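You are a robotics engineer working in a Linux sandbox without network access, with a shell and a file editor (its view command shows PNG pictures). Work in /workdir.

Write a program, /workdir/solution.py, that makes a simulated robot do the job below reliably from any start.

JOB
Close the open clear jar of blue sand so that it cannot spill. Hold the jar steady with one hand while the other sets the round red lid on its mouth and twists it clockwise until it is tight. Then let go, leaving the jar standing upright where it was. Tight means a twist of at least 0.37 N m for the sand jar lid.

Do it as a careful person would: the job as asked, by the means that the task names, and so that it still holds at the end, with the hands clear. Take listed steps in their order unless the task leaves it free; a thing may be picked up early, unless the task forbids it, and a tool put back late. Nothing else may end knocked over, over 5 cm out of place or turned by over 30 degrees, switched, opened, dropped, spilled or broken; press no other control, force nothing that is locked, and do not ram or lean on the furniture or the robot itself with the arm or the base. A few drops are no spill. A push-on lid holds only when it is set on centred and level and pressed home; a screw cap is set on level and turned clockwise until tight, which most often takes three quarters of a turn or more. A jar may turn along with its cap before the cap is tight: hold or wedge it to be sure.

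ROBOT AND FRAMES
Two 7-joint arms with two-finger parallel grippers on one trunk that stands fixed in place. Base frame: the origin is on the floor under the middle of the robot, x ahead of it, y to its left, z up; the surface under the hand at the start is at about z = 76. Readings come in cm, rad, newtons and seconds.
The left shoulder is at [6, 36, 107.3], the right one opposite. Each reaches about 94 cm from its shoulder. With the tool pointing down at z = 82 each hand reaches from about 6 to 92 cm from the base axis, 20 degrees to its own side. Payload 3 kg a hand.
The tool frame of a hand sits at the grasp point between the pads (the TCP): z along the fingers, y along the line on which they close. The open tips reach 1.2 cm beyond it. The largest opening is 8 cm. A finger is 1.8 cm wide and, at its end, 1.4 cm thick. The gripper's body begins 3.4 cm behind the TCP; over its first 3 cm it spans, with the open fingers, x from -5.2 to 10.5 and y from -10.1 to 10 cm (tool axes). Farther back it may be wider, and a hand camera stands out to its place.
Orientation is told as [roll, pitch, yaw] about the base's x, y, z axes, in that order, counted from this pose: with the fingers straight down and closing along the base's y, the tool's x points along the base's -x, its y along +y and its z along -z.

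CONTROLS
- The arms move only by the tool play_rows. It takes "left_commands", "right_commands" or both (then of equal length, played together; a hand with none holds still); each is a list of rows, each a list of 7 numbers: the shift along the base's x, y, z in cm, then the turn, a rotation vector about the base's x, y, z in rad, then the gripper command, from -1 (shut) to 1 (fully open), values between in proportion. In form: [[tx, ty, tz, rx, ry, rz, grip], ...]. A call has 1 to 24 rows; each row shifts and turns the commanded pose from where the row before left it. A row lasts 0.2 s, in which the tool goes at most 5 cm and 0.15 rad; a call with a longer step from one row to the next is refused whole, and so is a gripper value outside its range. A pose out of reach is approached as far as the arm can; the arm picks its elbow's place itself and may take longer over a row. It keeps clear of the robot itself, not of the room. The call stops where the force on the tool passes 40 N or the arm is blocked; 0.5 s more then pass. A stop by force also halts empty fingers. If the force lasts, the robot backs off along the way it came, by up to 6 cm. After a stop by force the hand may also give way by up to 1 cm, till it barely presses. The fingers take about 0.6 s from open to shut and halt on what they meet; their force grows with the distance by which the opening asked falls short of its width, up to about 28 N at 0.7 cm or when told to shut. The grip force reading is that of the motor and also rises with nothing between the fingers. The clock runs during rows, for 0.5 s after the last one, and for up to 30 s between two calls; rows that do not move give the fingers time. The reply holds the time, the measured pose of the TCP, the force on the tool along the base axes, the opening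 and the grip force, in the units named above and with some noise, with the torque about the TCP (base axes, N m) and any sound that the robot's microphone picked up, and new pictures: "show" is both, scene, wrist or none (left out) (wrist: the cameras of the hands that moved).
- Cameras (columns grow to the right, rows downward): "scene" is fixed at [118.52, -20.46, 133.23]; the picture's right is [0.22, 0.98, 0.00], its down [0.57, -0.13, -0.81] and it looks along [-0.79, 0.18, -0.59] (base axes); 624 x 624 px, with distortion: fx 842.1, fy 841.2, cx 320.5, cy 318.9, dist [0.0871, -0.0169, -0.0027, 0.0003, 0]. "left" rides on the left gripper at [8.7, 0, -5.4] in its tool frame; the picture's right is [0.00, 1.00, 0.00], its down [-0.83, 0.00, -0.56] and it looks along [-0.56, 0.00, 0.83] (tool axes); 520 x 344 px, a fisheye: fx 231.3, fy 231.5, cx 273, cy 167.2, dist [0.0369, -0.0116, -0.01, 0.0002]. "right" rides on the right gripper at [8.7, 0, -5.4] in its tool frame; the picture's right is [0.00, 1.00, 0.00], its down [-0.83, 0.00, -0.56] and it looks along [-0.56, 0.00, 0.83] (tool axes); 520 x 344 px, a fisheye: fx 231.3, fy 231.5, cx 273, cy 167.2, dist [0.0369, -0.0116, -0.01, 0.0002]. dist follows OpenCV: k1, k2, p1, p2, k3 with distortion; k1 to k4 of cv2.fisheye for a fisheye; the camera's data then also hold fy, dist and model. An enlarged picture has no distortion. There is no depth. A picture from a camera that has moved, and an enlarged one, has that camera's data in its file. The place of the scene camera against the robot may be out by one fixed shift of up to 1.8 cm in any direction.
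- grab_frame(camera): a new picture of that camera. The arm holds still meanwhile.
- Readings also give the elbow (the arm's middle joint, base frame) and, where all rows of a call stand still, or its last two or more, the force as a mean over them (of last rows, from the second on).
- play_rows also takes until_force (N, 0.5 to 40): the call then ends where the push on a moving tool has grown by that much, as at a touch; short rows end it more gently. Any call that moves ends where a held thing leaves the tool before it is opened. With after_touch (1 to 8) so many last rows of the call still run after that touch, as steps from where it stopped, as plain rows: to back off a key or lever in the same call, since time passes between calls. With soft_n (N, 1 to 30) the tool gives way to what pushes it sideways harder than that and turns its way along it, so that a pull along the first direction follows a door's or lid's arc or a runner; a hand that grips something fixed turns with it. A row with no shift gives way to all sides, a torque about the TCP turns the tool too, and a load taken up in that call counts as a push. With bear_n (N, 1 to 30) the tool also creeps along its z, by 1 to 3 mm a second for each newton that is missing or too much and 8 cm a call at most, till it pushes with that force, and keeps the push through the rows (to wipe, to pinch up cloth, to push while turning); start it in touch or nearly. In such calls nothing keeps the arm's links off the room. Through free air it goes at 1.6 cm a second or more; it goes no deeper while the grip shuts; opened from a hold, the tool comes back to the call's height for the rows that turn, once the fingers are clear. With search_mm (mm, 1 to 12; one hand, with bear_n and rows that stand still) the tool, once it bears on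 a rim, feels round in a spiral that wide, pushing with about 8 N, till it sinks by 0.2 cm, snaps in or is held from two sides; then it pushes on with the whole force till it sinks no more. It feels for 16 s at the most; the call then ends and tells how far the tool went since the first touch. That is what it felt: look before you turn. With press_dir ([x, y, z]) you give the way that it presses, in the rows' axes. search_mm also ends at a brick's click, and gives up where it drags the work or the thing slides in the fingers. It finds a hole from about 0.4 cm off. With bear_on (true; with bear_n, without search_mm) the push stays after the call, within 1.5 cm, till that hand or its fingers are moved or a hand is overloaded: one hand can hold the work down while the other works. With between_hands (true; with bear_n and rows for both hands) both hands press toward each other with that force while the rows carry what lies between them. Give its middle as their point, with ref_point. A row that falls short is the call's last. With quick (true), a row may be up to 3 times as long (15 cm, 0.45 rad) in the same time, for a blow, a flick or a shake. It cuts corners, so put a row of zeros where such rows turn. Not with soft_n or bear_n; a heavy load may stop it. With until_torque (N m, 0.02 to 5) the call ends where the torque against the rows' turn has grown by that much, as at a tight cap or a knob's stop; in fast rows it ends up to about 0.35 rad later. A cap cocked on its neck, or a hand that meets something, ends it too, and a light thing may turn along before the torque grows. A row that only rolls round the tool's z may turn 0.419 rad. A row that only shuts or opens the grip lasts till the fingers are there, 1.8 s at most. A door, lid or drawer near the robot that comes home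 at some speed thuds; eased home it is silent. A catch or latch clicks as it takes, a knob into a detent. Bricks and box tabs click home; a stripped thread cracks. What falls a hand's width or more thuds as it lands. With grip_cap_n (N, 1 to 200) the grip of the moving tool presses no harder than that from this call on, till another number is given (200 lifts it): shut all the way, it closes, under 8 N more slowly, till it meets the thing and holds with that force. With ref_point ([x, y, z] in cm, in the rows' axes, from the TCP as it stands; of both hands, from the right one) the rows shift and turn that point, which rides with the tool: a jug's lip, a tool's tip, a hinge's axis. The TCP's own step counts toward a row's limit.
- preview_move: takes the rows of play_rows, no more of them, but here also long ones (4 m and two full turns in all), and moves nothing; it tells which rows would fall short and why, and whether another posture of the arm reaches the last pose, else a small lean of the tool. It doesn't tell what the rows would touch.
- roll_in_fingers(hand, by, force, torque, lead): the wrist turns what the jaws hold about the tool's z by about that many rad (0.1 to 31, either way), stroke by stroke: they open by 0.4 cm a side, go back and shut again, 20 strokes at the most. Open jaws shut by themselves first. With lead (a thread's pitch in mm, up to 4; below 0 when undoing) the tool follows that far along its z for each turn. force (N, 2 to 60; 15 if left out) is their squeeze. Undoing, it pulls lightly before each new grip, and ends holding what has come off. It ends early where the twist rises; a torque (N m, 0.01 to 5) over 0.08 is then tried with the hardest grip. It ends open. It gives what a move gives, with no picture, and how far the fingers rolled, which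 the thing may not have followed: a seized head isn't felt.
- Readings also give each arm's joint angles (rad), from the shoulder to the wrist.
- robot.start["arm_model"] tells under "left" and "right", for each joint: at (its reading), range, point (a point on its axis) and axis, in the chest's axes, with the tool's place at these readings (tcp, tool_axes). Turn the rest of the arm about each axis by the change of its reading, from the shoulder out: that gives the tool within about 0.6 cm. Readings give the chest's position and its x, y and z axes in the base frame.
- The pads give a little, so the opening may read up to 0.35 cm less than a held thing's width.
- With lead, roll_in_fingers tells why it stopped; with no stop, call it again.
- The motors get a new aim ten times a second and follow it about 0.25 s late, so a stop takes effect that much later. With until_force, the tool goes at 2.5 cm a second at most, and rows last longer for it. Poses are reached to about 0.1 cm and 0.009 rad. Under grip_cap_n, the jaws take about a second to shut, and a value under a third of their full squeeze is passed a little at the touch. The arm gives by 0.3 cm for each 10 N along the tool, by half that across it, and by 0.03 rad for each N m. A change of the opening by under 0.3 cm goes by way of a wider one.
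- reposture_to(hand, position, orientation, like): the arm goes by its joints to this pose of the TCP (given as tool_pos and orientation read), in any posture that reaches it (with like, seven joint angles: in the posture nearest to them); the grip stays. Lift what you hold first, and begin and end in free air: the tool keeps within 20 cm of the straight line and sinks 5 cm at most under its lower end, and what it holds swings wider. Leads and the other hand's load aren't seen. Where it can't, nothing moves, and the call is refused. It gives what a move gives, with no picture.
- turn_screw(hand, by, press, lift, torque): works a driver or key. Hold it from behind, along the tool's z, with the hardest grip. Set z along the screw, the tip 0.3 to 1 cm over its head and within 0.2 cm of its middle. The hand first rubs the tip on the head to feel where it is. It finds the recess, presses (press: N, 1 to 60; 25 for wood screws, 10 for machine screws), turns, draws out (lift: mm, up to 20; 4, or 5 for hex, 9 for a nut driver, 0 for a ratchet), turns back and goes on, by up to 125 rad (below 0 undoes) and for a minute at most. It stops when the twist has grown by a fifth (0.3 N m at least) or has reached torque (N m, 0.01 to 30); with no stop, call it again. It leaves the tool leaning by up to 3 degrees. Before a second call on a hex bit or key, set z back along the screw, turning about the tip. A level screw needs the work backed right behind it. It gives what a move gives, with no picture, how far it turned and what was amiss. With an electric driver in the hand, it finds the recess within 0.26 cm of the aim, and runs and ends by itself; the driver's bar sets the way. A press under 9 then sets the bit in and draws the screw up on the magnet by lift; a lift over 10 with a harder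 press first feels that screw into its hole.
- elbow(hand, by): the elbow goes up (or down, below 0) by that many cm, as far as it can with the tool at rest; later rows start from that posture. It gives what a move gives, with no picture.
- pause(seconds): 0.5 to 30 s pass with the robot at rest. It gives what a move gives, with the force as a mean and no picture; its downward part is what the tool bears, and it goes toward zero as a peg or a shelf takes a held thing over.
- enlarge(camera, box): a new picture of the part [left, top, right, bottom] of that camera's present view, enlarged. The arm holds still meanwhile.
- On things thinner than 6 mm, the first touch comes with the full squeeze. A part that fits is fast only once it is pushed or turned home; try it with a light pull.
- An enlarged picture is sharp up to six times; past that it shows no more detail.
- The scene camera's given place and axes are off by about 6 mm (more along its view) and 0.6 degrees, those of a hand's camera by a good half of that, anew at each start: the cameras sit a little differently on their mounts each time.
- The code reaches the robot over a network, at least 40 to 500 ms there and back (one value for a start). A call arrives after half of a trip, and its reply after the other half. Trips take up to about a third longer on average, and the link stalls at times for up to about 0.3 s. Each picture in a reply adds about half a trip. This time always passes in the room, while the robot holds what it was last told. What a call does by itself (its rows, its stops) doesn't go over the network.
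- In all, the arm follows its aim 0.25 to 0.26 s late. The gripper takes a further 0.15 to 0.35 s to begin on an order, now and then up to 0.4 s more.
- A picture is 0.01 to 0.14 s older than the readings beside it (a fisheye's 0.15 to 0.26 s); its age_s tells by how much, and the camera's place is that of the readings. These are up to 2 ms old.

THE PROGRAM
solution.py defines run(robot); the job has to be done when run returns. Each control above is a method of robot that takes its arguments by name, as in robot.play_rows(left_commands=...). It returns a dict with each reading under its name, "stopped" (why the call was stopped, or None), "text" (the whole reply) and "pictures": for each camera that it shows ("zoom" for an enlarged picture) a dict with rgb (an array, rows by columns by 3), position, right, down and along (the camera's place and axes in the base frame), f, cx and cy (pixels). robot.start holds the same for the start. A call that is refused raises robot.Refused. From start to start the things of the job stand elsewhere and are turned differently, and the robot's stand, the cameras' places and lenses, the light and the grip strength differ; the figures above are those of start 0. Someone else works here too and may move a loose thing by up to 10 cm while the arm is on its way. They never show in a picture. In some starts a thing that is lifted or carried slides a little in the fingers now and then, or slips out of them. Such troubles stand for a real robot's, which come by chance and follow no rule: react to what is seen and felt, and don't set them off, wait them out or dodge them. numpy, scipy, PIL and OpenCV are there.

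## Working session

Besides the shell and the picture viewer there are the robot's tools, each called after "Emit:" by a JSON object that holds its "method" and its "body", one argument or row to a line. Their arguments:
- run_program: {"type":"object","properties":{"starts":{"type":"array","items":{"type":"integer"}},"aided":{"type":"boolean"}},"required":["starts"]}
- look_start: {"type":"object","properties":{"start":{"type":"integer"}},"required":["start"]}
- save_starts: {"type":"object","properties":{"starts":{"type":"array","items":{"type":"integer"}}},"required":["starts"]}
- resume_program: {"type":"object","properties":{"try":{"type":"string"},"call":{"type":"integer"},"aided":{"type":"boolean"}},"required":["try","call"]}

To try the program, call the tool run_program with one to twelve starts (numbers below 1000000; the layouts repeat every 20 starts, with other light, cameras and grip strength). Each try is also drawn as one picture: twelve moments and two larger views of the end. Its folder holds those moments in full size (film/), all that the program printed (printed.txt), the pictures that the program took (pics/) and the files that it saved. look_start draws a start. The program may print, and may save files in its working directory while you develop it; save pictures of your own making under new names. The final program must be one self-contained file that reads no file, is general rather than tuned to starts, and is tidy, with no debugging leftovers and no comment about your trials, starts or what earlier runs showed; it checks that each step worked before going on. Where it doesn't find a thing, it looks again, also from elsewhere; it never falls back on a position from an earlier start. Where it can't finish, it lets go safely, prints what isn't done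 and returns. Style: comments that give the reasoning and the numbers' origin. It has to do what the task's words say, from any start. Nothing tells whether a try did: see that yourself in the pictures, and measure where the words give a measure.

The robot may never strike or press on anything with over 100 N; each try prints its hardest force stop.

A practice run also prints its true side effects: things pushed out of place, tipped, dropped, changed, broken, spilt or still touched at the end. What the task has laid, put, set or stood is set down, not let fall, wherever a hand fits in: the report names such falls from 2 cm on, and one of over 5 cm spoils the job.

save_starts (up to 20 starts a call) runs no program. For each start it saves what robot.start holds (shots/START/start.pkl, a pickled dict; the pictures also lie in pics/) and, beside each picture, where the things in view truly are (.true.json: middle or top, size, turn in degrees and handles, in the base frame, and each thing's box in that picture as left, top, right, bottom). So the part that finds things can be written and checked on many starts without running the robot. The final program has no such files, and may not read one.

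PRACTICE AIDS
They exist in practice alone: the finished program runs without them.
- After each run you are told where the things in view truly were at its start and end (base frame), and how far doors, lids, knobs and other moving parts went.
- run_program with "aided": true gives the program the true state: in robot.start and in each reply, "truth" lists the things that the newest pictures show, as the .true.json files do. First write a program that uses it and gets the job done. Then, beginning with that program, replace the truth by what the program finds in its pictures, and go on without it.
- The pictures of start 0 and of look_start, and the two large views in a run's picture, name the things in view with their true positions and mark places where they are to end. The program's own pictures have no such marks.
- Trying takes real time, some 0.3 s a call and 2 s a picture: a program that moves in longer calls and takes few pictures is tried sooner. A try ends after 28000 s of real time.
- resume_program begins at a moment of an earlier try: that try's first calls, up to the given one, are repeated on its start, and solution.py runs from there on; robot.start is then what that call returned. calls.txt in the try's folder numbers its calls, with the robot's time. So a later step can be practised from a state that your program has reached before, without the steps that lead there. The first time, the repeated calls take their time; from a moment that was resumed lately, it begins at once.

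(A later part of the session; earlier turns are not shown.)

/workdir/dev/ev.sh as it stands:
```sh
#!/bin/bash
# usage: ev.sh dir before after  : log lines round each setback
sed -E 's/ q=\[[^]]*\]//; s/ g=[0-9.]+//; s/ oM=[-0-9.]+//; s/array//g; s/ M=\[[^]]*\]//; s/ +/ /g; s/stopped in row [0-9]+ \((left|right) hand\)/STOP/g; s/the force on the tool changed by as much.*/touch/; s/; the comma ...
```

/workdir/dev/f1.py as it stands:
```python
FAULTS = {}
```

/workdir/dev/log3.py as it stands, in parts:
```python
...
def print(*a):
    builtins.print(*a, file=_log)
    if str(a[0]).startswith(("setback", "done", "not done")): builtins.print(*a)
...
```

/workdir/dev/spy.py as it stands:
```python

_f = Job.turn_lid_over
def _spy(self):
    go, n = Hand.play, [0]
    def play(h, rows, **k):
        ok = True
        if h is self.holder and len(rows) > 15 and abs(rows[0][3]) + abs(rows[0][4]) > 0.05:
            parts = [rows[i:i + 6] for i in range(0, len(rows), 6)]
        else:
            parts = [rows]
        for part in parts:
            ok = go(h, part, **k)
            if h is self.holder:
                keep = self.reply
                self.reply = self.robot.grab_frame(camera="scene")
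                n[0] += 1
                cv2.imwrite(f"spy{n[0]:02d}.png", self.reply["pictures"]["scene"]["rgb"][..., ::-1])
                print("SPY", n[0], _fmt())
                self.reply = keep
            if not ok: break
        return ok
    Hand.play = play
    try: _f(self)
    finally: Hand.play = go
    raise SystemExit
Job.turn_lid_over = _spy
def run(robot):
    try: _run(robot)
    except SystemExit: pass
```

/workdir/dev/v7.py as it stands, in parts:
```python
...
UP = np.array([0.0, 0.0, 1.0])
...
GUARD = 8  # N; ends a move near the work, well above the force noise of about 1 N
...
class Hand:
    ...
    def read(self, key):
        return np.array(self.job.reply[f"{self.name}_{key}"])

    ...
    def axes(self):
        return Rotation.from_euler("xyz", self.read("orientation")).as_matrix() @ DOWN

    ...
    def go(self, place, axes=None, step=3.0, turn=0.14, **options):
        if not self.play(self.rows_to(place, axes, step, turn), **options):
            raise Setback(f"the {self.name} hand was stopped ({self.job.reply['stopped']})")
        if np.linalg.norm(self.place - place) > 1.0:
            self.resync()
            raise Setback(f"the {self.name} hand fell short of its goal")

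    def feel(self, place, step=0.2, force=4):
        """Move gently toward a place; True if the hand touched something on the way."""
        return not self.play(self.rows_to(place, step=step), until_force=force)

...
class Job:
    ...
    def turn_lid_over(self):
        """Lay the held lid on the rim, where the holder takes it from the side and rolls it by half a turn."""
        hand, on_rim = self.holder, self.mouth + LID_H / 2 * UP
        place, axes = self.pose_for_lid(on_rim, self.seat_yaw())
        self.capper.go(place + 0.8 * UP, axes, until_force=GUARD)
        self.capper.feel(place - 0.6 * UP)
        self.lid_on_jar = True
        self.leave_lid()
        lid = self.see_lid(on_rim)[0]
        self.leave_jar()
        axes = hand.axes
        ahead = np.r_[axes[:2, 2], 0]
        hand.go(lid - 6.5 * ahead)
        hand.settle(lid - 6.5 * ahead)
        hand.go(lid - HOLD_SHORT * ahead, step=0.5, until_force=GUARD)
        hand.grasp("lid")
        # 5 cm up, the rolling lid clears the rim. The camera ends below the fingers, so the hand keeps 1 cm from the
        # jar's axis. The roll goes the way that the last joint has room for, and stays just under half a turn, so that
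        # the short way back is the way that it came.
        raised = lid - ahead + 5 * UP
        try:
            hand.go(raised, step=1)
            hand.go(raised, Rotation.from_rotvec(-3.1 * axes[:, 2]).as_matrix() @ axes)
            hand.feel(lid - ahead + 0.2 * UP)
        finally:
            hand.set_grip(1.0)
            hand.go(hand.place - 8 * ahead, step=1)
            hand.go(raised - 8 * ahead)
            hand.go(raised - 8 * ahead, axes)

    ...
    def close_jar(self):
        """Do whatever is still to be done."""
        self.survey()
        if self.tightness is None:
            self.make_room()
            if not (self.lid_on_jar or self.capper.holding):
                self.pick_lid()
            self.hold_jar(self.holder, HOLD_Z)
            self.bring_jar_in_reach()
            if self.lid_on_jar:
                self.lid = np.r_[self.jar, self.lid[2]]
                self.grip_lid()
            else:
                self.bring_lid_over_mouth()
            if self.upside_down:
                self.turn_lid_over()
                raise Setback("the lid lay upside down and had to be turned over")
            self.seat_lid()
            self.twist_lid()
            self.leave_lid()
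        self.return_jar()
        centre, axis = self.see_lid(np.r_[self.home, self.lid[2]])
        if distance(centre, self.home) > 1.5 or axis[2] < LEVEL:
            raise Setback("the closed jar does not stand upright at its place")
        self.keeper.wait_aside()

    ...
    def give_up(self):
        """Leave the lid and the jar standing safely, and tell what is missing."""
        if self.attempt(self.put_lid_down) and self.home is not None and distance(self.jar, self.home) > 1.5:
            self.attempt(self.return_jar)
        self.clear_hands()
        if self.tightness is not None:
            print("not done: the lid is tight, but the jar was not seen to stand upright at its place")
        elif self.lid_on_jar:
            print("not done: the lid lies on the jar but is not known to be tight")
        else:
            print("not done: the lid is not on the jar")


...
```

View /workdir/runs/020_start69/film.png

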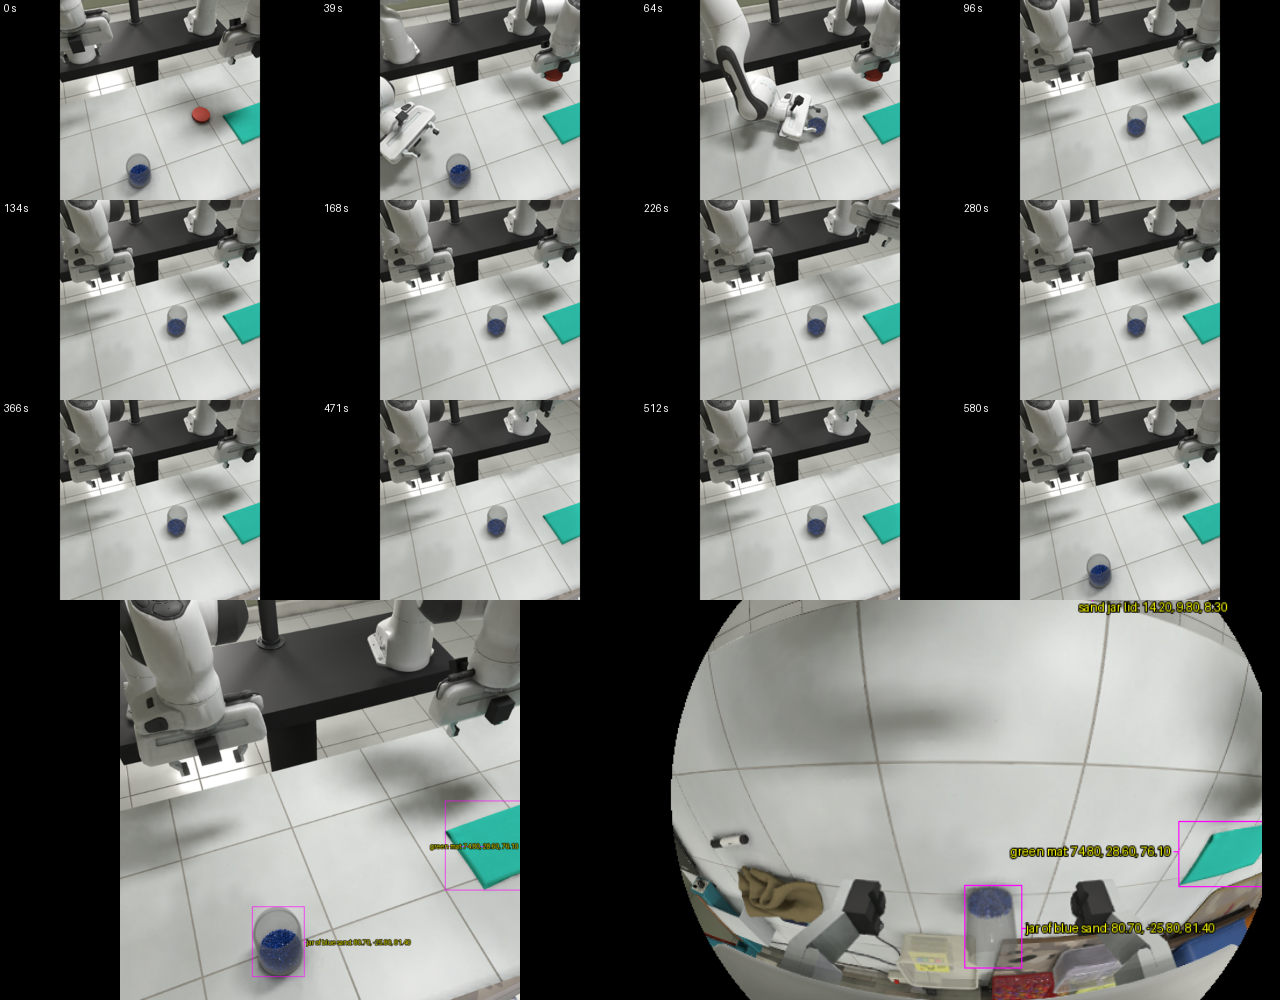

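```bash
cd /workdir && python3 - <<'EOF'
p='dev/v7.py'
s=open(p).read()
def rep(a,b):
    global s
    assert s.count(a)==1,(a,s.count(a))
    s=s.replace(a,b)
rep('''        # 5 cm up, the rolling lid clears the rim. The camera ends below the fingers, so the hand keeps 1 cm from the
        # jar's axis. The roll goes the way that the last joint has room for, and stays just under half a turn, so that
        # the short way back is the way that it came.
        raised = lid - ahead + 5 * UP
''','''        # 11 cm up, the whole rolling hand clears the rim. The camera ends below the fingers, so the hand keeps 1 cm
        # from the jar's axis. The roll goes the way that the last joint has room for, and stays just under half a turn,
        # so that the short way back is the way that it came.
        raised = lid - ahead + 11 * UP
''')
rep('''            hand.go(raised, step=1)
            hand.go(raised, Rotation.from_rotvec(-3.1 * axes[:, 2]).as_matrix() @ axes)
            hand.feel(lid - ahead + 0.2 * UP)
''','''            hand.go(raised, step=1)
            hand.go(raised, Rotation.from_rotvec(-3.1 * axes[:, 2]).as_matrix() @ axes)
            hand.go(lid - ahead + 2 * UP, step=1, until_force=GUARD)
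            hand.feel(lid - ahead - 0.3 * UP)
''')
rep('''        if self.tightness is not None:
            print("not done: the lid is tight, but the jar was not seen to stand upright at its place")
        elif self.lid_on_jar:
            print("not done: the lid lies on the jar but is not known to be tight")
        else:
            print("not done: the lid is not on the jar")
''','''        if self.tightness is None:
            print("not done: the lid is not screwed tight on the jar")
        else:
            print("not done: the lid is tight, but the jar was not seen to stand upright at its place")
''')
open(p,'w').write(s)
EOF
awk 'length>120' dev/v7.py
cat dev/v7.py dev/log3.py dev/f1.py dev/faults.py dev/spy.py > solution.py
```

```text
(no output)
```

Emit:
{"method": "resume_program", "body": {
  "try": "020_start64",
  "call": 45,
  "aided": true
}}

```text
start 64: the program ran to its end; ended at 200 s after 79 calls; force stops 0; side effects: sand jar was pushed out of place; picture: runs/022_start64/film.png
truly, at the start (base frame, cm): sand jar lid middle [70.0, 5.0, 76.7], turned -90.0 degrees; jar of blue sand middle [74.1, -23.0, 81.4], turned 10.0 degrees
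truly, at the end (base frame, cm): sand jar lid middle [66.2, -8.4, 87.1], turned 107.0 degrees; jar of blue sand middle [66.3, -8.2, 81.4], turned 25.0 degrees; green mat middle [79.8, 28.6, 76.1], its own corners [[87.3, 13.5, 76.1], [86.4, 43.5, 76.1], [85.8, 43.8, 76.3], [86.8, 13.8, 76.3]], 52% lying open; small usb plug middle [64.6, 57.7, 76.3], turned -30.0 degrees
```

```bash
cd /workdir && sed -E 's/ q=\[[^]]*\]//; s/ g=[0-9.]+//; s/ oM=[-0-9.]+//; s/array//g; s/ M=\[[^]]*\]//; s/ +/ /g; s/stopped in row [0-9]+ \((left|right) hand\)/STOP/g; s/the force on the tool changed by as much.*/touch/; s/; the commanded.*//' runs/022_start64/log.txt | grep -A70 '== turn_lid_over' | tail -48 | cut -c1-130
```

```text
== leave_lid t=148
 . t=148.9 l p=[65.98 -8.19 88.18] F=[-0.29 0.24 0.01] w=8.02 
 . t=150.3 l p=[65.89 -8.2 95.93] F=[-0.3 1.1 -0.6] w=8.02 
 . t=153.0 l p=[61.49 20.07 96.01] F=[ 0.1 -0.3 -0.3] w=8.02 
 . t=153.8 r p=[65.95 -8.7 81.7 ] F=[-0.11 -0.04 0.23] w=7.49 
SPY 1 L[65.9, -8.2, 87.5]y1t180 J[66.3, -8.2, 81.4]y25t0
FIT t=154 [65.89 -8.17 87.6 ] err [-0.01 0.03 0.1 ] inhand [ -4.18 -28.33 8.33] tilt [-0.17 -0.95] w 8.02 L[65.9, -8.2, 87.5]y1t18
== leave_jar t=154
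 . t=155.2 r p=[65.95 -8.7 81.7 ] F=[-0.01 0.1 -0.12] w=8.03 
SPY 2 L[65.9, -8.2, 87.5]y1t180 J[66.3, -8.2, 81.4]y25t0
 . t=158.3 r p=[ 59.89 -17.81 81.88] F=[0.6 1.1 0.6] w=8.03 
SPY 3 L[65.9, -8.2, 87.5]y1t180 J[66.3, -8.2, 81.4]y25t0
 . t=159.8 r p=[ 62.39 -13.65 87.64] F=[-1.3 0.9 0.5] w=8.03 
SPY 4 L[65.9, -8.2, 87.5]y1t180 J[66.3, -8.2, 81.4]y25t0
 . t=160.9 r p=[ 62.37 -13.63 87.6 ] F=[-1. 0.4 -0.2] w=8.03 
SPY 5 L[65.9, -8.2, 87.5]y1t180 J[66.3, -8.2, 81.4]y25t0
 . t=164.2 r p=[65.66 -8.77 87.53] F=[-0.7 0.4 -0.2] w=8.03 
SPY 6 L[65.9, -8.2, 87.5]y1t180 J[66.3, -8.2, 81.4]y25t0
 . t=166.2 r p=[65.66 -8.78 87.57] F=[-0.09 0.01 0.27] w=7.25 
SPY 7 L[66.1, -8.2, 87.5]y2t180 J[66.3, -8.2, 81.4]y25t0
 . t=169.5 r p=[65.49 -9.01 98.66] F=[ 0.3 0. -0.1] w=7.24 
SPY 8 L[65.8, -8.5, 98.6]y2t180 J[66.3, -8.2, 81.4]y25t0
 . t=171.6 r p=[65.42 -9.09 98.72] F=[ 0.2 -0.1 0.5] w=7.24 
SPY 9 L[65.8, -8.6, 98.7]y13t134 J[66.3, -8.2, 81.4]y25t0
 . t=173.7 r p=[65.41 -9.04 98.7 ] F=[ 0.2 -0.2 0.3] w=7.24 
SPY 10 L[65.8, -8.5, 98.7]y60t88 J[66.3, -8.2, 81.4]y25t0
 . t=175.8 r p=[65.45 -9.11 98.64] F=[-0.2 0.7 0. ] w=7.24 
SPY 11 L[65.9, -8.6, 98.7]y102t41 J[66.3, -8.2, 81.4]y25t0
 . t=177.7 r p=[65.55 -9.16 98.64] F=[ 0.8 0.5 -0.2] w=7.24 
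SPY 12 L[65.9, -8.6, 98.7]y110t3 J[66.3, -8.2, 81.4]y25t0
 . t=182.2 r p=[65.45 -9.13 89.54] F=[-1.1 -0.1 0.2] w=7.24 
SPY 13 L[65.8, -8.6, 89.6]y110t4 J[66.3, -8.2, 81.4]y25t0
 . t=185.8 r p=[65.49 -9.09 87.64] F=[0. 0.4 0.1] w=7.24 STOP: touch
SPY 14 L[65.8, -8.5, 87.7]y110t3 J[66.3, -8.2, 81.4]y25t0
 . t=187.3 r p=[65.49 -9.09 87.65] F=[-0.01 0.13 -0.08] w=7.99 
SPY 15 L[66.2, -8.5, 87.1]y108t8 J[66.3, -8.2, 81.4]y25t0
 . t=189.8 r p=[ 60.94 -15.78 87.6 ] F=[ 0.2 -0.1 -0.2] w=7.99 
SPY 16 L[66.2, -8.4, 87.1]y107t9 J[66.3, -8.2, 81.4]y25t0
 . t=191.5 r p=[ 61.03 -15.83 98.57] F=[ 0.2 0.4 -0.5] w=7.99 
SPY 17 L[66.2, -8.4, 87.1]y107t9 J[66.3, -8.2, 81.4]y25t0
 . t=193.8 r p=[ 60.9 -15.72 98.51] F=[ 0.7 -0.5 -0.3] w=7.99 
SPY 18 L[66.2, -8.4, 87.1]y107t9 J[66.3, -8.2, 81.4]y25t0
 . t=195.9 r p=[ 60.91 -15.75 98.56] F=[0.2 0. 0.5] w=7.99 
SPY 19 L[66.2, -8.4, 87.1]y107t9 J[66.3, -8.2, 81.4]y25t0
 . t=197.9 r p=[ 60.89 -15.8 98.52] F=[-0.1 0.3 0.8] w=7.99 
SPY 20 L[66.2, -8.4, 87.1]y107t9 J[66.3, -8.2, 81.4]y25t0
 . t=199.8 r p=[ 60.86 -15.81 98.52] F=[-0.8 -0.1 0.1] w=7.99 
SPY 21 L[66.2, -8.4, 87.1]y107t9 J[66.3, -8.2, 81.4]y25t0
```

```bash
cd /workdir && cat > dev/f1.py <<'EOF'
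FAULTS = {3: ("drop", 4.5, 92), 4: ("drop", 4.5, 92), 5: ("drop", 4.5, 90.5), 15: ("drop", 4.0, 90.5), 17: ("drop", 2.0, 90.5), 6: ("drop", 1.0, 90.5), 7: ("drop", 0.3, 90.5)}
EOF
cat dev/v7.py dev/log3.py dev/f1.py dev/faults.py > solution.py
```

```text
(no output)
```

Emit:
{"method": "run_program", "body": {
  "starts": [63,64,65,75,77,66,67],
  "aided": true
}}

```text
start 63: the program ran to its end; ended at 386 s after 194 calls; force stops 0; side effects: none; picture: runs/023_start63/film.png
truly, at the start (base frame, cm): sand jar lid middle [65.0, 5.0, 76.7], turned -90.0 degrees; jar of blue sand middle [68.5, -13.0, 81.4], turned -180.0 degrees; green mat middle [74.8, 28.6, 76.1], its own corners [[82.3, 13.5, 76.1], [81.4, 43.5, 76.1], [80.8, 43.8, 76.3], [81.8, 13.8, 76.3]], 52% lying open
truly, at the end (base frame, cm): sand jar lid middle [68.2, -13.1, 86.5], turned 73.0 degrees; jar of blue sand middle [68.2, -13.1, 81.4], turned 180.0 degrees; green mat middle [74.8, 28.6, 76.1], its own corners [[82.3, 13.5, 76.1], [81.4, 43.5, 76.1], [80.8, 43.8, 76.3], [81.8, 13.8, 76.3]], 52% lying open; small usb plug middle [59.6, 57.7, 76.3], turned -30.0 degrees
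fault ('drop', 4.5, 92)
setback: the lid has left the fingers
setback: the lid lay upside down and had to be turned over
done: the lid is tight at 0.58 N m and the jar stands where it was

start 64: the program ran to its end; ended at 412 s after 217 calls; force stops 0; side effects: none; picture: runs/023_start64/film.png
truly, at the start (base frame, cm): sand jar lid middle [70.0, 5.0, 76.7], turned -90.0 degrees; jar of blue sand middle [74.1, -23.0, 81.4], turned 10.0 degrees
truly, at the end (base frame, cm): sand jar lid middle [74.2, -22.8, 86.4], turned 46.0 degrees; jar of blue sand middle [74.2, -22.8, 81.4], turned 13.0 degrees; green mat middle [79.8, 28.6, 76.1], its own corners [[87.3, 13.5, 76.1], [86.4, 43.5, 76.1], [85.8, 43.8, 76.3], [86.8, 13.8, 76.3]], 52% lying open; top stock drawer middle [69.0, -32.0, 61.4], slid to 0.0 (shut 0.0, open 47.5); small usb plug middle [64.6, 57.7, 76.3], turned -30.0 degrees
truly, parts that move: top stock drawer slides from 0 (shut) to 475 (open) mm: 0 at the start, 0 to 0 on the way, 0 at the end
fault ('drop', 4.5, 92)
setback: the lid has left the fingers
setback: the lid lay upside down and had to be turned over
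done: the lid is tight at 0.65 N m and the jar stands where it was

start 65: the program ran to its end; ended at 382 s after 214 calls; force stops 0; side effects: none; picture: runs/023_start65/film.png
truly, at the start (base frame, cm): sand jar lid middle [70.0, 5.0, 76.7], turned -90.0 degrees; jar of blue sand middle [61.0, -10.0, 81.4], turned -90.0 degrees; green mat middle [79.8, 28.6, 76.1], its own corners [[87.3, 13.5, 76.1], [86.4, 43.5, 76.1], [85.8, 43.8, 76.3], [86.8, 13.8, 76.3]], 52% lying open
truly, at the end (base frame, cm): sand jar lid middle [61.1, -9.9, 86.5], turned 134.0 degrees; jar of blue sand middle [61.1, -9.9, 81.4], turned -90.0 degrees; green mat middle [79.8, 28.6, 76.1], its own corners [[87.3, 13.5, 76.1], [86.4, 43.5, 76.1], [85.8, 43.8, 76.3], [86.8, 13.8, 76.3]], 52% lying open; top stock drawer middle [69.0, -32.0, 61.4], slid to 0.0 (shut 0.0, open 47.5); small usb plug middle [64.6, 57.7, 76.3], turned -30.0 degrees
truly, parts that move: top stock drawer slides from 0 (shut) to 475 (open) mm: 0 at the start, 0 to 0 on the way, 0 at the end
fault ('drop', 4.5, 90.5)
setback: the left hand was stopped (stopped in row 6 (left hand): the held thing left the tool; the commanded pose is now the measured one)
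setback: the lid has left the fingers
setback: the lid lay upside down and had to be turned over
done: the lid is tight at 0.58 N m and the jar stands where it was

start 75: the program ran to its end; ended at 355 s after 194 calls; force stops 0; side effects: none; picture: runs/023_start75/film.png
truly, at the start (base frame, cm): sand jar lid middle [65.0, 10.0, 76.7], turned -90.0 degrees; jar of blue sand middle [56.7, -5.0, 81.4], turned -90.0 degrees; green mat middle [74.8, 33.6, 76.1], its own corners [[82.3, 18.5, 76.1], [81.4, 48.5, 76.1], [80.8, 48.8, 76.3], [81.8, 18.8, 76.3]], 52% lying open
truly, at the end (base frame, cm): sand jar lid middle [56.8, -5.0, 86.5], turned -1.0 degrees; jar of blue sand middle [56.8, -5.0, 81.4], turned -90.0 degrees; green mat middle [74.8, 33.6, 76.1], its own corners [[82.3, 18.5, 76.1], [81.4, 48.5, 76.1], [80.8, 48.8, 76.3], [81.8, 18.8, 76.3]], 52% lying open
fault ('drop', 4.0, 90.5)
setback: the lid has left the fingers
setback: the lid lay upside down and had to be turned over
done: the lid is tight at 0.58 N m and the jar stands where it was

start 77: the program ran to its end; ended at 482 s after 254 calls; force stops 0; side effects: none; picture: runs/023_start77/film.png
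truly, at the start (base frame, cm): sand jar lid middle [75.0, 10.0, 76.7], turned -90.0 degrees; jar of blue sand middle [83.6, -2.5, 81.4], turned 120.0 degrees; top stock drawer middle [74.0, -27.0, 61.4], slid to 0.0 (shut 0.0, open 47.5)
truly, at the end (base frame, cm): sand jar lid middle [83.6, -2.5, 86.4], turned 151.0 degrees; jar of blue sand middle [83.6, -2.5, 81.4], turned 128.0 degrees; green mat middle [84.8, 33.6, 76.1], its own corners [[92.3, 18.5, 76.1], [91.4, 48.5, 76.1], [90.8, 48.8, 76.3], [91.8, 18.8, 76.3]], 52% lying open; top stock drawer middle [74.0, -27.0, 61.4], slid to 0.0 (shut 0.0, open 47.5)
truly, parts that move: top stock drawer slides from 0 (shut) to 475 (open) mm: 0 at the start, 0 to 0 on the way, 0 at the end
fault ('drop', 2.0, 90.5)
setback: the lid has left the fingers
setback: the lid lay upside down and had to be turned over
setback: the lid does not go over the neck
done: the lid is tight at 0.62 N m and the jar stands where it was

start 66: the program ran to its end; ended at 725 s after 339 calls; force stops 0; side effects: none; picture: runs/023_start66/film.png
truly, at the start (base frame, cm): sand jar lid middle [65.0, 5.0, 76.7], turned -90.0 degrees; jar of blue sand middle [75.7, -7.1, 81.4], turned 33.0 degrees; green mat middle [74.8, 28.6, 76.1], its own corners [[82.3, 13.5, 76.1], [81.4, 43.5, 76.1], [80.8, 43.8, 76.3], [81.8, 13.8, 76.3]], 52% lying open; top stock drawer middle [64.0, -32.0, 61.4], slid to 0.0 (shut 0.0, open 47.5)
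truly, at the end (base frame, cm): sand jar lid middle [75.7, -6.2, 86.4], turned 32.0 degrees; jar of blue sand middle [75.7, -6.2, 81.4], turned 30.0 degrees; green mat middle [74.8, 28.6, 76.1], its own corners [[82.3, 13.5, 76.1], [81.4, 43.5, 76.1], [80.8, 43.8, 76.3], [81.8, 13.8, 76.3]], 52% lying open; small usb plug middle [59.6, 57.7, 76.3], turned -30.0 degrees
truly, parts that move: top stock drawer slides from 0 (shut) to 475 (open) mm: 0 at the start, 0 to 0 on the way, 0 at the end
fault ('drop', 1.0, 90.5)
setback: the lid has left the fingers
setback: the lid is no longer under the hand
setback: the lid is no longer under the hand
setback: the lid is no longer under the hand
setback: the fingers did not close on the lid
setback: the lid lay upside down and had to be turned over
done: the lid is tight at 0.58 N m and the jar stands where it was

start 67: the program ran to its end; ended at 662 s after 330 calls; force stops 0; side effects: none; picture: runs/023_start67/film.png
truly, at the start (base frame, cm): sand jar lid middle [65.0, 0.0, 76.7], turned -90.0 degrees; jar of blue sand middle [72.8, -22.2, 81.4], turned -42.0 degrees; green mat middle [74.8, 23.6, 76.1], its own corners [[82.3, 8.5, 76.1], [81.4, 38.5, 76.1], [80.8, 38.8, 76.3], [81.8, 8.8, 76.3]], 52% lying open; top clear bag middle [106.1, 5.8, 83.7], its own corners [[100.7, -0.6, 83.0], [110.0, -1.5, 83.1], [111.4, 11.8, 84.2], [102.0, 12.6, 83.8]], 100% lying open
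truly, at the end (base frame, cm): sand jar lid middle [73.0, -21.8, 86.4], turned 44.0 degrees; jar of blue sand middle [73.0, -21.8, 81.4], turned -29.0 degrees; green mat middle [74.8, 23.6, 76.1], its own corners [[82.3, 8.5, 76.1], [81.4, 38.5, 76.1], [80.8, 38.8, 76.3], [81.8, 8.8, 76.3]], 52% lying open; small usb plug middle [59.6, 52.7, 76.3], turned -30.0 degrees; usb lead middle [70.3, 58.3, 76.2]
fault ('drop', 0.3, 90.5)
setback: the left hand was stopped (stopped in row 6 (left hand): the held thing left the tool; the commanded pose is now the measured one)
setback: the left hand was stopped (stopped in row 7 (left hand): the held thing left the tool; the commanded pose is now the measured one)
setback: the lid has left the fingers
setback: the fingers did not close on the lid
setback: the lid lay upside down and had to be turned over
setback: the lid does not go over the neck
done: the lid is tight at 0.60 N m and the jar stands where it was
```

```bash
cd /workdir && bash dev/ev.sh runs/023_start66 9 0 | sed -n 10,75p | cut -c1-160
```

```text
setback: the lid has left the fingers
--
 . t=148.6 r p=[ 65.89 -15.2 95.92] F=[ 0.4 -0.4 0.1] w=8.0 
 . t=153.1 r p=[ 51.92 -28.25 95.9 ] F=[0.1 0.2 0.6] w=8.0 
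== pick_lid t=153
 . t=154.3 r p=[ 51.91 -28.25 95.88] F=[-0.06 0.12 -0.15] w=8.0 
== grip_lid t=154
== hover_over_lid t=154
 . t=156.8 l p=[62.57 -0.81 95.94] F=[-0.1 0.5 0.7] w=7.98 
 . t=157.9 l p=[62.56 -0.8 95.95] F=[ 0.36 0.08 -0.03] w=7.98 
LID t=158 (([72.5 , -4.48, 86.76]), ([ 0.4 , -0.18, -0.34])) L[72.1, -4.3, 87.1]y-59t19 J[72.6, -5.6, 81.4]y34t0
setback: the lid is no longer under the hand
--
 . t=209.8 r p=[ 68.8 -17.38 95.85] F=[ 0.8 -0.2 0.3] w=8.02 
 . t=214.3 r p=[ 51.83 -28.01 96.01] F=[-0.2 0.4 0.2] w=8.02 
== pick_lid t=214
 . t=215.4 r p=[ 51.82 -28.01 95.96] F=[-0.44 0.27 0.07] w=8.02 
== grip_lid t=215
== hover_over_lid t=215
 . t=218.1 l p=[66.16 -2.4 96.14] F=[-0.3 0. 1. ] w=7.98 
 . t=219.2 l p=[66.08 -2.46 96.11] F=[ 0.08 0. -0.01] w=7.98 
LID t=219 (([74.57, -5.96, 87.51]), ([-0.73, 0.34, 0.51])) L[75.3, -6.3, 87.0]y-62t20 J[75.8, -7.9, 81.4]y31t0
setback: the lid is no longer under the hand
--
 . t=272.2 r p=[ 71.57 -20.55 95.86] F=[ 0.7 0. -0.3] w=7.99 
 . t=277.0 r p=[ 51.9 -28.09 96.12] F=[-0.6 -0.4 0.1] w=7.99 
== pick_lid t=277
 . t=278.1 r p=[ 51.91 -28.1 96.1 ] F=[ 0.14 0.16 -0.24] w=7.99 
== grip_lid t=278
== hover_over_lid t=278
 . t=281.1 l p=[69.97 -4.96 96.17] F=[-0.7 0.4 -0.4] w=7.98 
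 . t=282.4 l p=[69.94 -4.97 96.09] F=[-0.21 -0.03 -0.23] w=7.98 
LID t=282 (([ 79.11, -10.27, 86.76]), ([ 0.31, -0.27, -0.24])) L[78.8, -10.0, 87.0]y-66t21 J[79.2, -11.7, 81.4]y27t0
setback: the lid is no longer under the hand
--
 . t=356.6 l p=[67.71 -1.97 89.94] F=[ 0.11 -0.16 0.5 ] w=7.98 
FIT t=357 [68.05 -2.47 86.85] err [ 0.15 -0.07 -0.05] inhand [ 0.02 -0.54 3.07] tilt [-10.09 20.45] w 7.98 L[67.9, -2.4, 86.9]y-58t23 J[68.7, -4.3, 81.4]y36t0
 . t=358.4 l p=[68. -2.59 89.82] F=[ 0.1 -0.7 0.3] w=7.98 
 . t=359.6 l p=[68. -2.46 89.95] F=[-0.1 0. 0.2] w=7.98 
 . t=363.1 l p=[68.07 -2.47 87.99] F=[-0.3 -0.2 0.7] w=7.98 STOP: touch
 . t=364.5 l p=[67.94 -2.57 88.14] F=[ 0. -0.7 -0.2] w=7.98 
 . t=365.6 l p=[67.98 -2.36 88.12] F=[-0.2 0.1 0.4] w=7.98 
 . t=367.5 l p=[67.93 -2.1 88.21] F=[-2.22 3.38 1.85] w=1.63 
 . t=370.2 l p=[67.96 -2.08 88.22] F=[-1.05 1.1 0.79] w=7.98 
setback: the fingers did not close on the lid
--
 . t=478.0 r p=[68.3 -5.08 87.61] F=[ 0.12 -0.2 0.11] w=7.36 
 . t=481.4 r p=[68.04 -5.38 98.73] F=[-0.3 -0.2 -0.6] w=7.36 
 . t=487.0 r p=[68.08 -5.33 98.77] F=[ 0.6 -0.5 0.8] w=7.36 
 . t=491.6 r p=[68.07 -5.42 89.62] F=[ 0. -0.2 0.5] w=7.36 
 . t=495.1 r p=[68.1 -5.39 87.57] F=[-0.8 0.1 3.6] w=7.36 
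 . t=496.4 r p=[68.1 -5.39 87.38] F=[ 0. -0.02 1.31] w=8.0 
 . t=499.2 r p=[ 63.82 -12.24 87.54] F=[ 0.1 0.5 -0.3] w=8.0 
 . t=500.9 r p=[ 63.61 -12.12 98.67] F=[-0.5 0.4 -0.5] w=8.0 
 . t=506.5 r p=[ 63.75 -12.2 98.82] F=[-0.2 0.7 0.7] w=8.0 
setback: the lid lay upside down and had to be turned over
```

```bash
cd /workdir && bash dev/ev.sh runs/023_start67 12 0 | grep -B12 "did not close" | cut -c1-170;  bash dev/ev.sh runs/023_start67 42 0 | grep -B42 "go over the neck" | cut -c1-170
```

```text
 . t=184.3 l p=[65.74 -7.44 94.33] F=[ 0.5 0. -0.4] w=8.0 
 . t=185.2 l p=[65.73 -7.46 94.33] F=[-0.17 0.06 -0.1 ] w=8.0 
LID t=185 (([65.8 , -7.57, 86.76]), ([ 0.1 , -0.07, -0.34])) L[65.7, -7.5, 87.1]y-73t18 J[66.0, -8.7, 81.4]y-26t0
 . t=188.0 l p=[65.93 -7.55 90.09] F=[-0.1 0.6 0. ] w=8.0 
 . t=188.9 l p=[65.93 -7.54 90.06] F=[ 0.24 -0.18 -0.13] w=8.0 
FIT t=189 [65.7 -7.52 87.03] err [ 0. -0.02 -0.07] inhand [0.16 0.15 3.04] tilt [-4.43 16.73] w 8.0 L[65.7, -7.5, 87.1]y-73t18 J[66.0, -8.7, 81.4]y-26t0
 . t=190.2 l p=[65.7 -7.46 90.07] F=[1. 0. 0.6] w=8.0 
 . t=193.5 l p=[65.71 -7.33 88.05] F=[0.2 0.4 0. ] w=8.0 STOP: touch
 . t=194.6 l p=[65.59 -7.54 88.28] F=[ 0.6 -0.3 -0.1] w=8.0 
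 . t=195.6 l p=[65.73 -7.51 88.19] F=[0.5 0.9 0.1] w=8.0 
 . t=199.7 l p=[65.79 -7.4 88.68] F=[-1.24 2. 7.11] w=3.16 
 . t=201.9 l p=[65.81 -7.45 88.67] F=[-0.22 0.64 1.84] w=7.97 
setback: the fingers did not close on the lid
 . t=374.3 l p=[65.92 -9.24 89.87] F=[-0.1 -0.6 0.1] w=8.02 
 . t=375.2 l p=[65.92 -9.24 89.88] F=[-0.16 0.2 0.15] w=8.02 
FIT t=375 [66.13 -9.44 87. ] err [ 0.03 -0.04 -0.1 ] inhand [-0.13 -0.25 2.85] tilt [ 0.91 -14.04] w 8.02 L[66.1, -9.4, 87.1]y-47t14 J[66.1, -8.8, 81.4]y-26t0
 . t=376.5 l p=[66.1 -9.46 89.89] F=[ 0.2 0.7 -0.1] w=8.02 
 . t=379.4 l p=[66.1 -9.43 87.74] F=[0.7 0.9 0.2] w=8.02 
 . t=381.2 l p=[66.08 -9.35 87.77] F=[-1.24 2.44 1.38] w=7.24 
 . t=382.1 l p=[66.08 -9.35 87.77] F=[-1.77 3.68 2.29] w=7.24 
FIT t=382 [66.04 -9.45 87.35] err [-0.06 -0.05 0.05] inhand [ 0.05 -0.04 0.38] tilt [ 3.64 -16.77] w 7.24 L[66.1, -9.4, 87.3]y-46t17 J[66.1, -9.0, 81.4]y-26t0
== seat_lid t=382
 . t=383.1 r p=[65.79 -9.54 81.67] F=[ 1.52 -2.62 -0.15] w=7.49 
FIT t=383 [66.16 -9.46 87.35] err [ 0.06 -0.06 0.05] inhand [-0.05 -0.09 0.39] tilt [ 2.66 -17.64] w 7.24 L[66.1, -9.4, 87.3]y-46t17 J[66.1, -9.0, 81.4]y-26t0
 . t=384.9 l p=[66.04 -9.36 88.51] F=[0.3 0. 0.2] w=7.24 
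 . t=385.8 l p=[65.95 -9.03 88.64] F=[ 0.2 -2.5 -0.3] w=7.24 
 . t=386.9 l p=[65.96 -8.98 88.61] F=[-0.5 -4.1 1.3] w=7.24 
 . t=387.8 l p=[66.01 -8.88 88.58] F=[-0.6 -4.9 0.7] w=7.24 
 . t=389.7 l p=[66.05 -8.83 87.9 ] F=[ 0.2 -2.8 0.4] w=7.24 STOP: touch
 . t=391.0 l p=[66.15 -8.83 87.78] F=[-2.88 -3.46 5.71] w=7.24 
 . t=407.9 l p=[66.41 -8.32 87.76] F=[-1.66 -2.27 7.66] w=7.24 ['the left tool went since the first touch: [0.24, 0.5, -0.04]']
 . t=408.8 r p=[65.8 -8.76 81.72] F=[5.59 6.7 0.17] w=7.43 
FIT t=409 [66.55 -8.39 87.34] err [ 0.05 -0.09 0.04] inhand [-0.04 -0.08 0.39] tilt [ 1.96 -16.22] w 7.24 L[66.5, -8.3, 87.3]y-47t16 J[66.2, -8.2, 81.5]y-24t1
 . t=410.6 l p=[66.51 -8.07 88.05] F=[-4.6 -6.2 -0.3] w=7.24 
 . t=411.6 l p=[66.44 -8.33 88.12] F=[ 0.5 -0.8 -0.5] w=7.24 
 . t=413.1 l p=[66.06 -8.76 88.65] F=[ 1.7 0. -0.4] w=7.24 
 . t=415.2 l p=[66.11 -8.88 87.75] F=[ 0.3 -1. 0.5] w=7.24 STOP: touch
 . t=416.5 l p=[66.1 -8.95 87.69] F=[-0.39 0.07 6.19] w=7.24 
 . t=433.4 l p=[65.95 -9.14 87.7 ] F=[0.57 0.96 7.92] w=7.24 ['the left tool went since the first touch: [-0.16, -0.2, 0.01]']
 . t=434.3 r p=[65.6 -9.29 81.69] F=[-2.66 -2.53 1.14] w=7.4 
FIT t=434 [66.06 -9.23 87.28] err [ 0.06 -0.13 0.08] inhand [-0.07 -0.11 0.38] tilt [ 6.2 -15.23] w 7.24 L[66.0, -9.1, 87.2]y-47t16 J[66.0, -8.7, 81.5]y-22t1
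 . t=436.1 l p=[65.79 -8.98 87.86] F=[ 3.5 1.2 -1.1] w=7.24 
 . t=437.0 l p=[65.88 -8.83 87.91] F=[ 2.9 -1.4 -0.1] w=7.24 
 . t=438.5 l p=[65.98 -8.83 88.65] F=[ 1.6 0.2 -1.4] w=7.24 
 . t=440.6 l p=[66.06 -8.79 87.8 ] F=[ 0. -0.3 0.4] w=7.24 STOP: touch
 . t=441.9 l p=[66.09 -8.84 87.75] F=[0.28 0.16 5.39] w=7.24 
 . t=458.8 l p=[65.94 -9.06 87.69] F=[1.23 0.25 7.85] w=7.24 ['the left tool went since the first touch: [-0.14, -0.22, -0.06]']
 . t=459.7 r p=[65.55 -9.24 81.69] F=[-3.26 -2.26 -0.09] w=7.4 
FIT t=460 [66.03 -9.17 87.27] err [ 0.13 -0.07 0.07] inhand [-0.05 -0.12 0.38] tilt [ 6.46 -14.82] w 7.24 L[65.9, -9.1, 87.2]y-48t16 J[66.0, -8.6, 81.5]y-21t1
 . t=461.5 l p=[65.87 -8.89 87.91] F=[ 3.3 0. -0.8] w=7.24 
 . t=462.6 l p=[65.93 -8.79 88.04] F=[ 2.3 -1.7 -0.3] w=7.24 
 . t=463.9 l p=[66.11 -8.8 88.6 ] F=[-0.2 0.3 0.7] w=7.24 
 . t=465.9 l p=[66.05 -8.9 87.76] F=[-0.2 0.7 1.6] w=7.24 STOP: touch
 . t=467.2 l p=[66.15 -8.95 87.7 ] F=[-0.45 0.38 5.87] w=7.24 
 . t=484.1 l p=[65.95 -9.06 87.68] F=[0.65 0.88 7.95] w=7.24 ['the left tool went since the first touch: [-0.19, -0.11, -0.01]']
setback: the lid does not go over the neck
```

```bash
cd /workdir && grep -n "== survey\|^LID\|== make_room\|== hold_jar\|== carry_jar" runs/023_start66/log.txt | sed 's/array//g' | sed -n 6,48p | cut -c1-150; ls runs/023_start66/pics | sed -n 1,8p; cat dev/t15.py | head -40
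```

```text
32:== hold_jar t=32
59:== carry_jar t=64 [69.4  -3.79]
85:== survey t=102
88:LID t=103 None L[68.8, -2.7, 87.1]y-57t19 J[69.4, -4.0, 81.4]y36t0
90:LID t=104 None L[68.8, -2.7, 87.1]y-57t19 J[69.4, -4.0, 81.4]y36t0
91:LID t=104 (([62.95, -1.13, 76.71]), ([ -5.85,   1.57, -10.39])) L[68.8, -2.7, 87.1]y-57t19 J[69.4, -4.0, 81.4]y36t0
92:== make_room t=104
94:== hold_jar t=104
119:== carry_jar t=134 [73.4  -5.33]
135:LID t=158 (([72.5 , -4.48, 86.76]), ([ 0.4 , -0.18, -0.34])) L[72.1, -4.3, 87.1]y-59t19 J[72.6, -5.6, 81.4]y34t0
144:== survey t=162
147:LID t=163 None L[72.1, -4.3, 87.1]y-59t19 J[72.6, -5.6, 81.4]y34t0
149:LID t=164 None L[72.1, -4.3, 87.1]y-59t19 J[72.6, -5.6, 81.4]y34t0
150:LID t=164 (([66.65, -2.93, 76.71]), ([ -5.45,   1.37, -10.39])) L[72.1, -4.3, 87.1]y-59t19 J[72.6, -5.6, 81.4]y34t0
151:== make_room t=164
153:== hold_jar t=164
178:== carry_jar t=195 [76.62 -8.02]
194:LID t=219 (([74.57, -5.96, 87.51]), ([-0.73,  0.34,  0.51])) L[75.3, -6.3, 87.0]y-62t20 J[75.8, -7.9, 81.4]y31t0
203:== survey t=224
206:LID t=225 None L[75.3, -6.3, 87.0]y-62t20 J[75.8, -7.9, 81.4]y31t0
208:LID t=226 None L[75.3, -6.3, 87.0]y-62t20 J[75.8, -7.9, 81.4]y31t0
209:LID t=226 (([70.34, -5.28, 76.71]), ([ -4.96,   1.02, -10.29])) L[75.3, -6.3, 87.0]y-62t20 J[75.8, -7.9, 81.4]y31t0
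210:== make_room t=226
212:== hold_jar t=226
238:== carry_jar t=258 [ 79.78 -11.38]
254:LID t=282 (([ 79.11, -10.27,  86.76]), ([ 0.31, -0.27, -0.24])) L[78.8, -10.0, 87.0]y-66t21 J[79.2, -11.7, 81.4]y27t0
263:== survey t=287
266:LID t=288 None L[78.8, -10.0, 87.0]y-66t21 J[79.2, -11.7, 81.4]y27t0
268:LID t=290 None L[78.8, -10.0, 87.0]y-66t21 J[79.2, -11.7, 81.4]y27t0
269:LID t=290 None L[78.8, -10.0, 87.0]y-66t21 J[79.2, -11.7, 81.4]y27t0
273:LID t=296 None L[78.8, -10.0, 87.0]y-66t21 J[79.2, -11.7, 81.4]y27t0
277:LID t=304 (([79.17, -9.96, 86.76]), ([ 0.37,  0.04, -0.24])) L[78.8, -10.0, 87.0]y-66t21 J[79.2, -11.7, 81.4]y27t0
278:== make_room t=304
279:== hold_jar t=304
303:== carry_jar t=333 [68.73 -4.5 ]
315:LID t=349 (([68.16, -2.39, 86.76]), ([ 0.26,  0.01, -0.14])) L[67.9, -2.4, 86.9]y-58t23 J[68.7, -4.4, 81.4]y36t0
318:LID t=352 (([68.17, -2.44, 86.76]), ([ 0.27, -0.04, -0.14])) L[67.9, -2.4, 86.9]y-58t23 J[68.7, -4.3, 81.4]y36t0
340:== survey t=387
343:LID t=388 (([65.89,  5.49, 76.71]), ([ 0.09, -0.41,  0.01])) L[65.8, 5.9, 76.7]y101t180 J[68.7, -4.4, 81.4]y36t0
344:== make_room t=388
350:LID t=391 (([65.79,  5.65, 76.71]), ([-0.01, -0.25,  0.01])) L[65.8, 5.9, 76.7]y101t180 J[68.7, -4.4, 81.4]y36t0
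354:LID t=398 (([65.83,  5.73, 76.71]), ([ 0.03, -0.17,  0.01])) L[65.8, 5.9, 76.7]y101t180 J[68.7, -4.4, 81.4]y36t0
369:== hold_jar t=418
000_left.json
000_left.png
000_right.json
000_right.png
000_scene.json
000_scene.png
001_left.json
001_left.png
import sys,pickle,glob,json; sys.path.insert(0,'dev')
from v5 import *; from load import load
np.set_printoptions(precision=2,suppress=True,linewidth=200)
def best(view,sets,hs,*shape):
    b=0,None
    for found in sets:
        b=max([b,*[match_cylinder(view,o,z,*shape) for o in found for z in hs]],key=lambda m:m[0])
        if b[0]>0.8: break
    return b
for s in range(20):
    t=json.load(open(glob.glob(f'shots/{s}/pics/*scene*.true.json')[0])); t=t['things'] if isinstance(t,dict) else t
    T={x['name']:np.array(x['centre']) for x in t}
    out=[]
    for c in('left','right','scene'):
        v=View(load(glob.glob(f'shots/{s}/pics/*_{c}.png')[0]))
        a=best(v,v.red_outlines(),(LID_ON_TABLE,LID_ON_RIM,LID_SEATED),LID_R,LID_SIDE,.25); b=best(v,v.blue_outlines(),(TABLE+.2+SAND_H/2,),SAND_R,SAND_H,.35)
        e=lambda m,n:'  - ' if m[1] is None else f'{distance(m[1],T[n]):4.1f}'
        out.append(f"L {a[0]:.2f}/{e(a,'sand jar lid')} S {b[0]:.2f}/{e(b,'jar of blue sand')}")
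    print(s,' | '.join(out))
```

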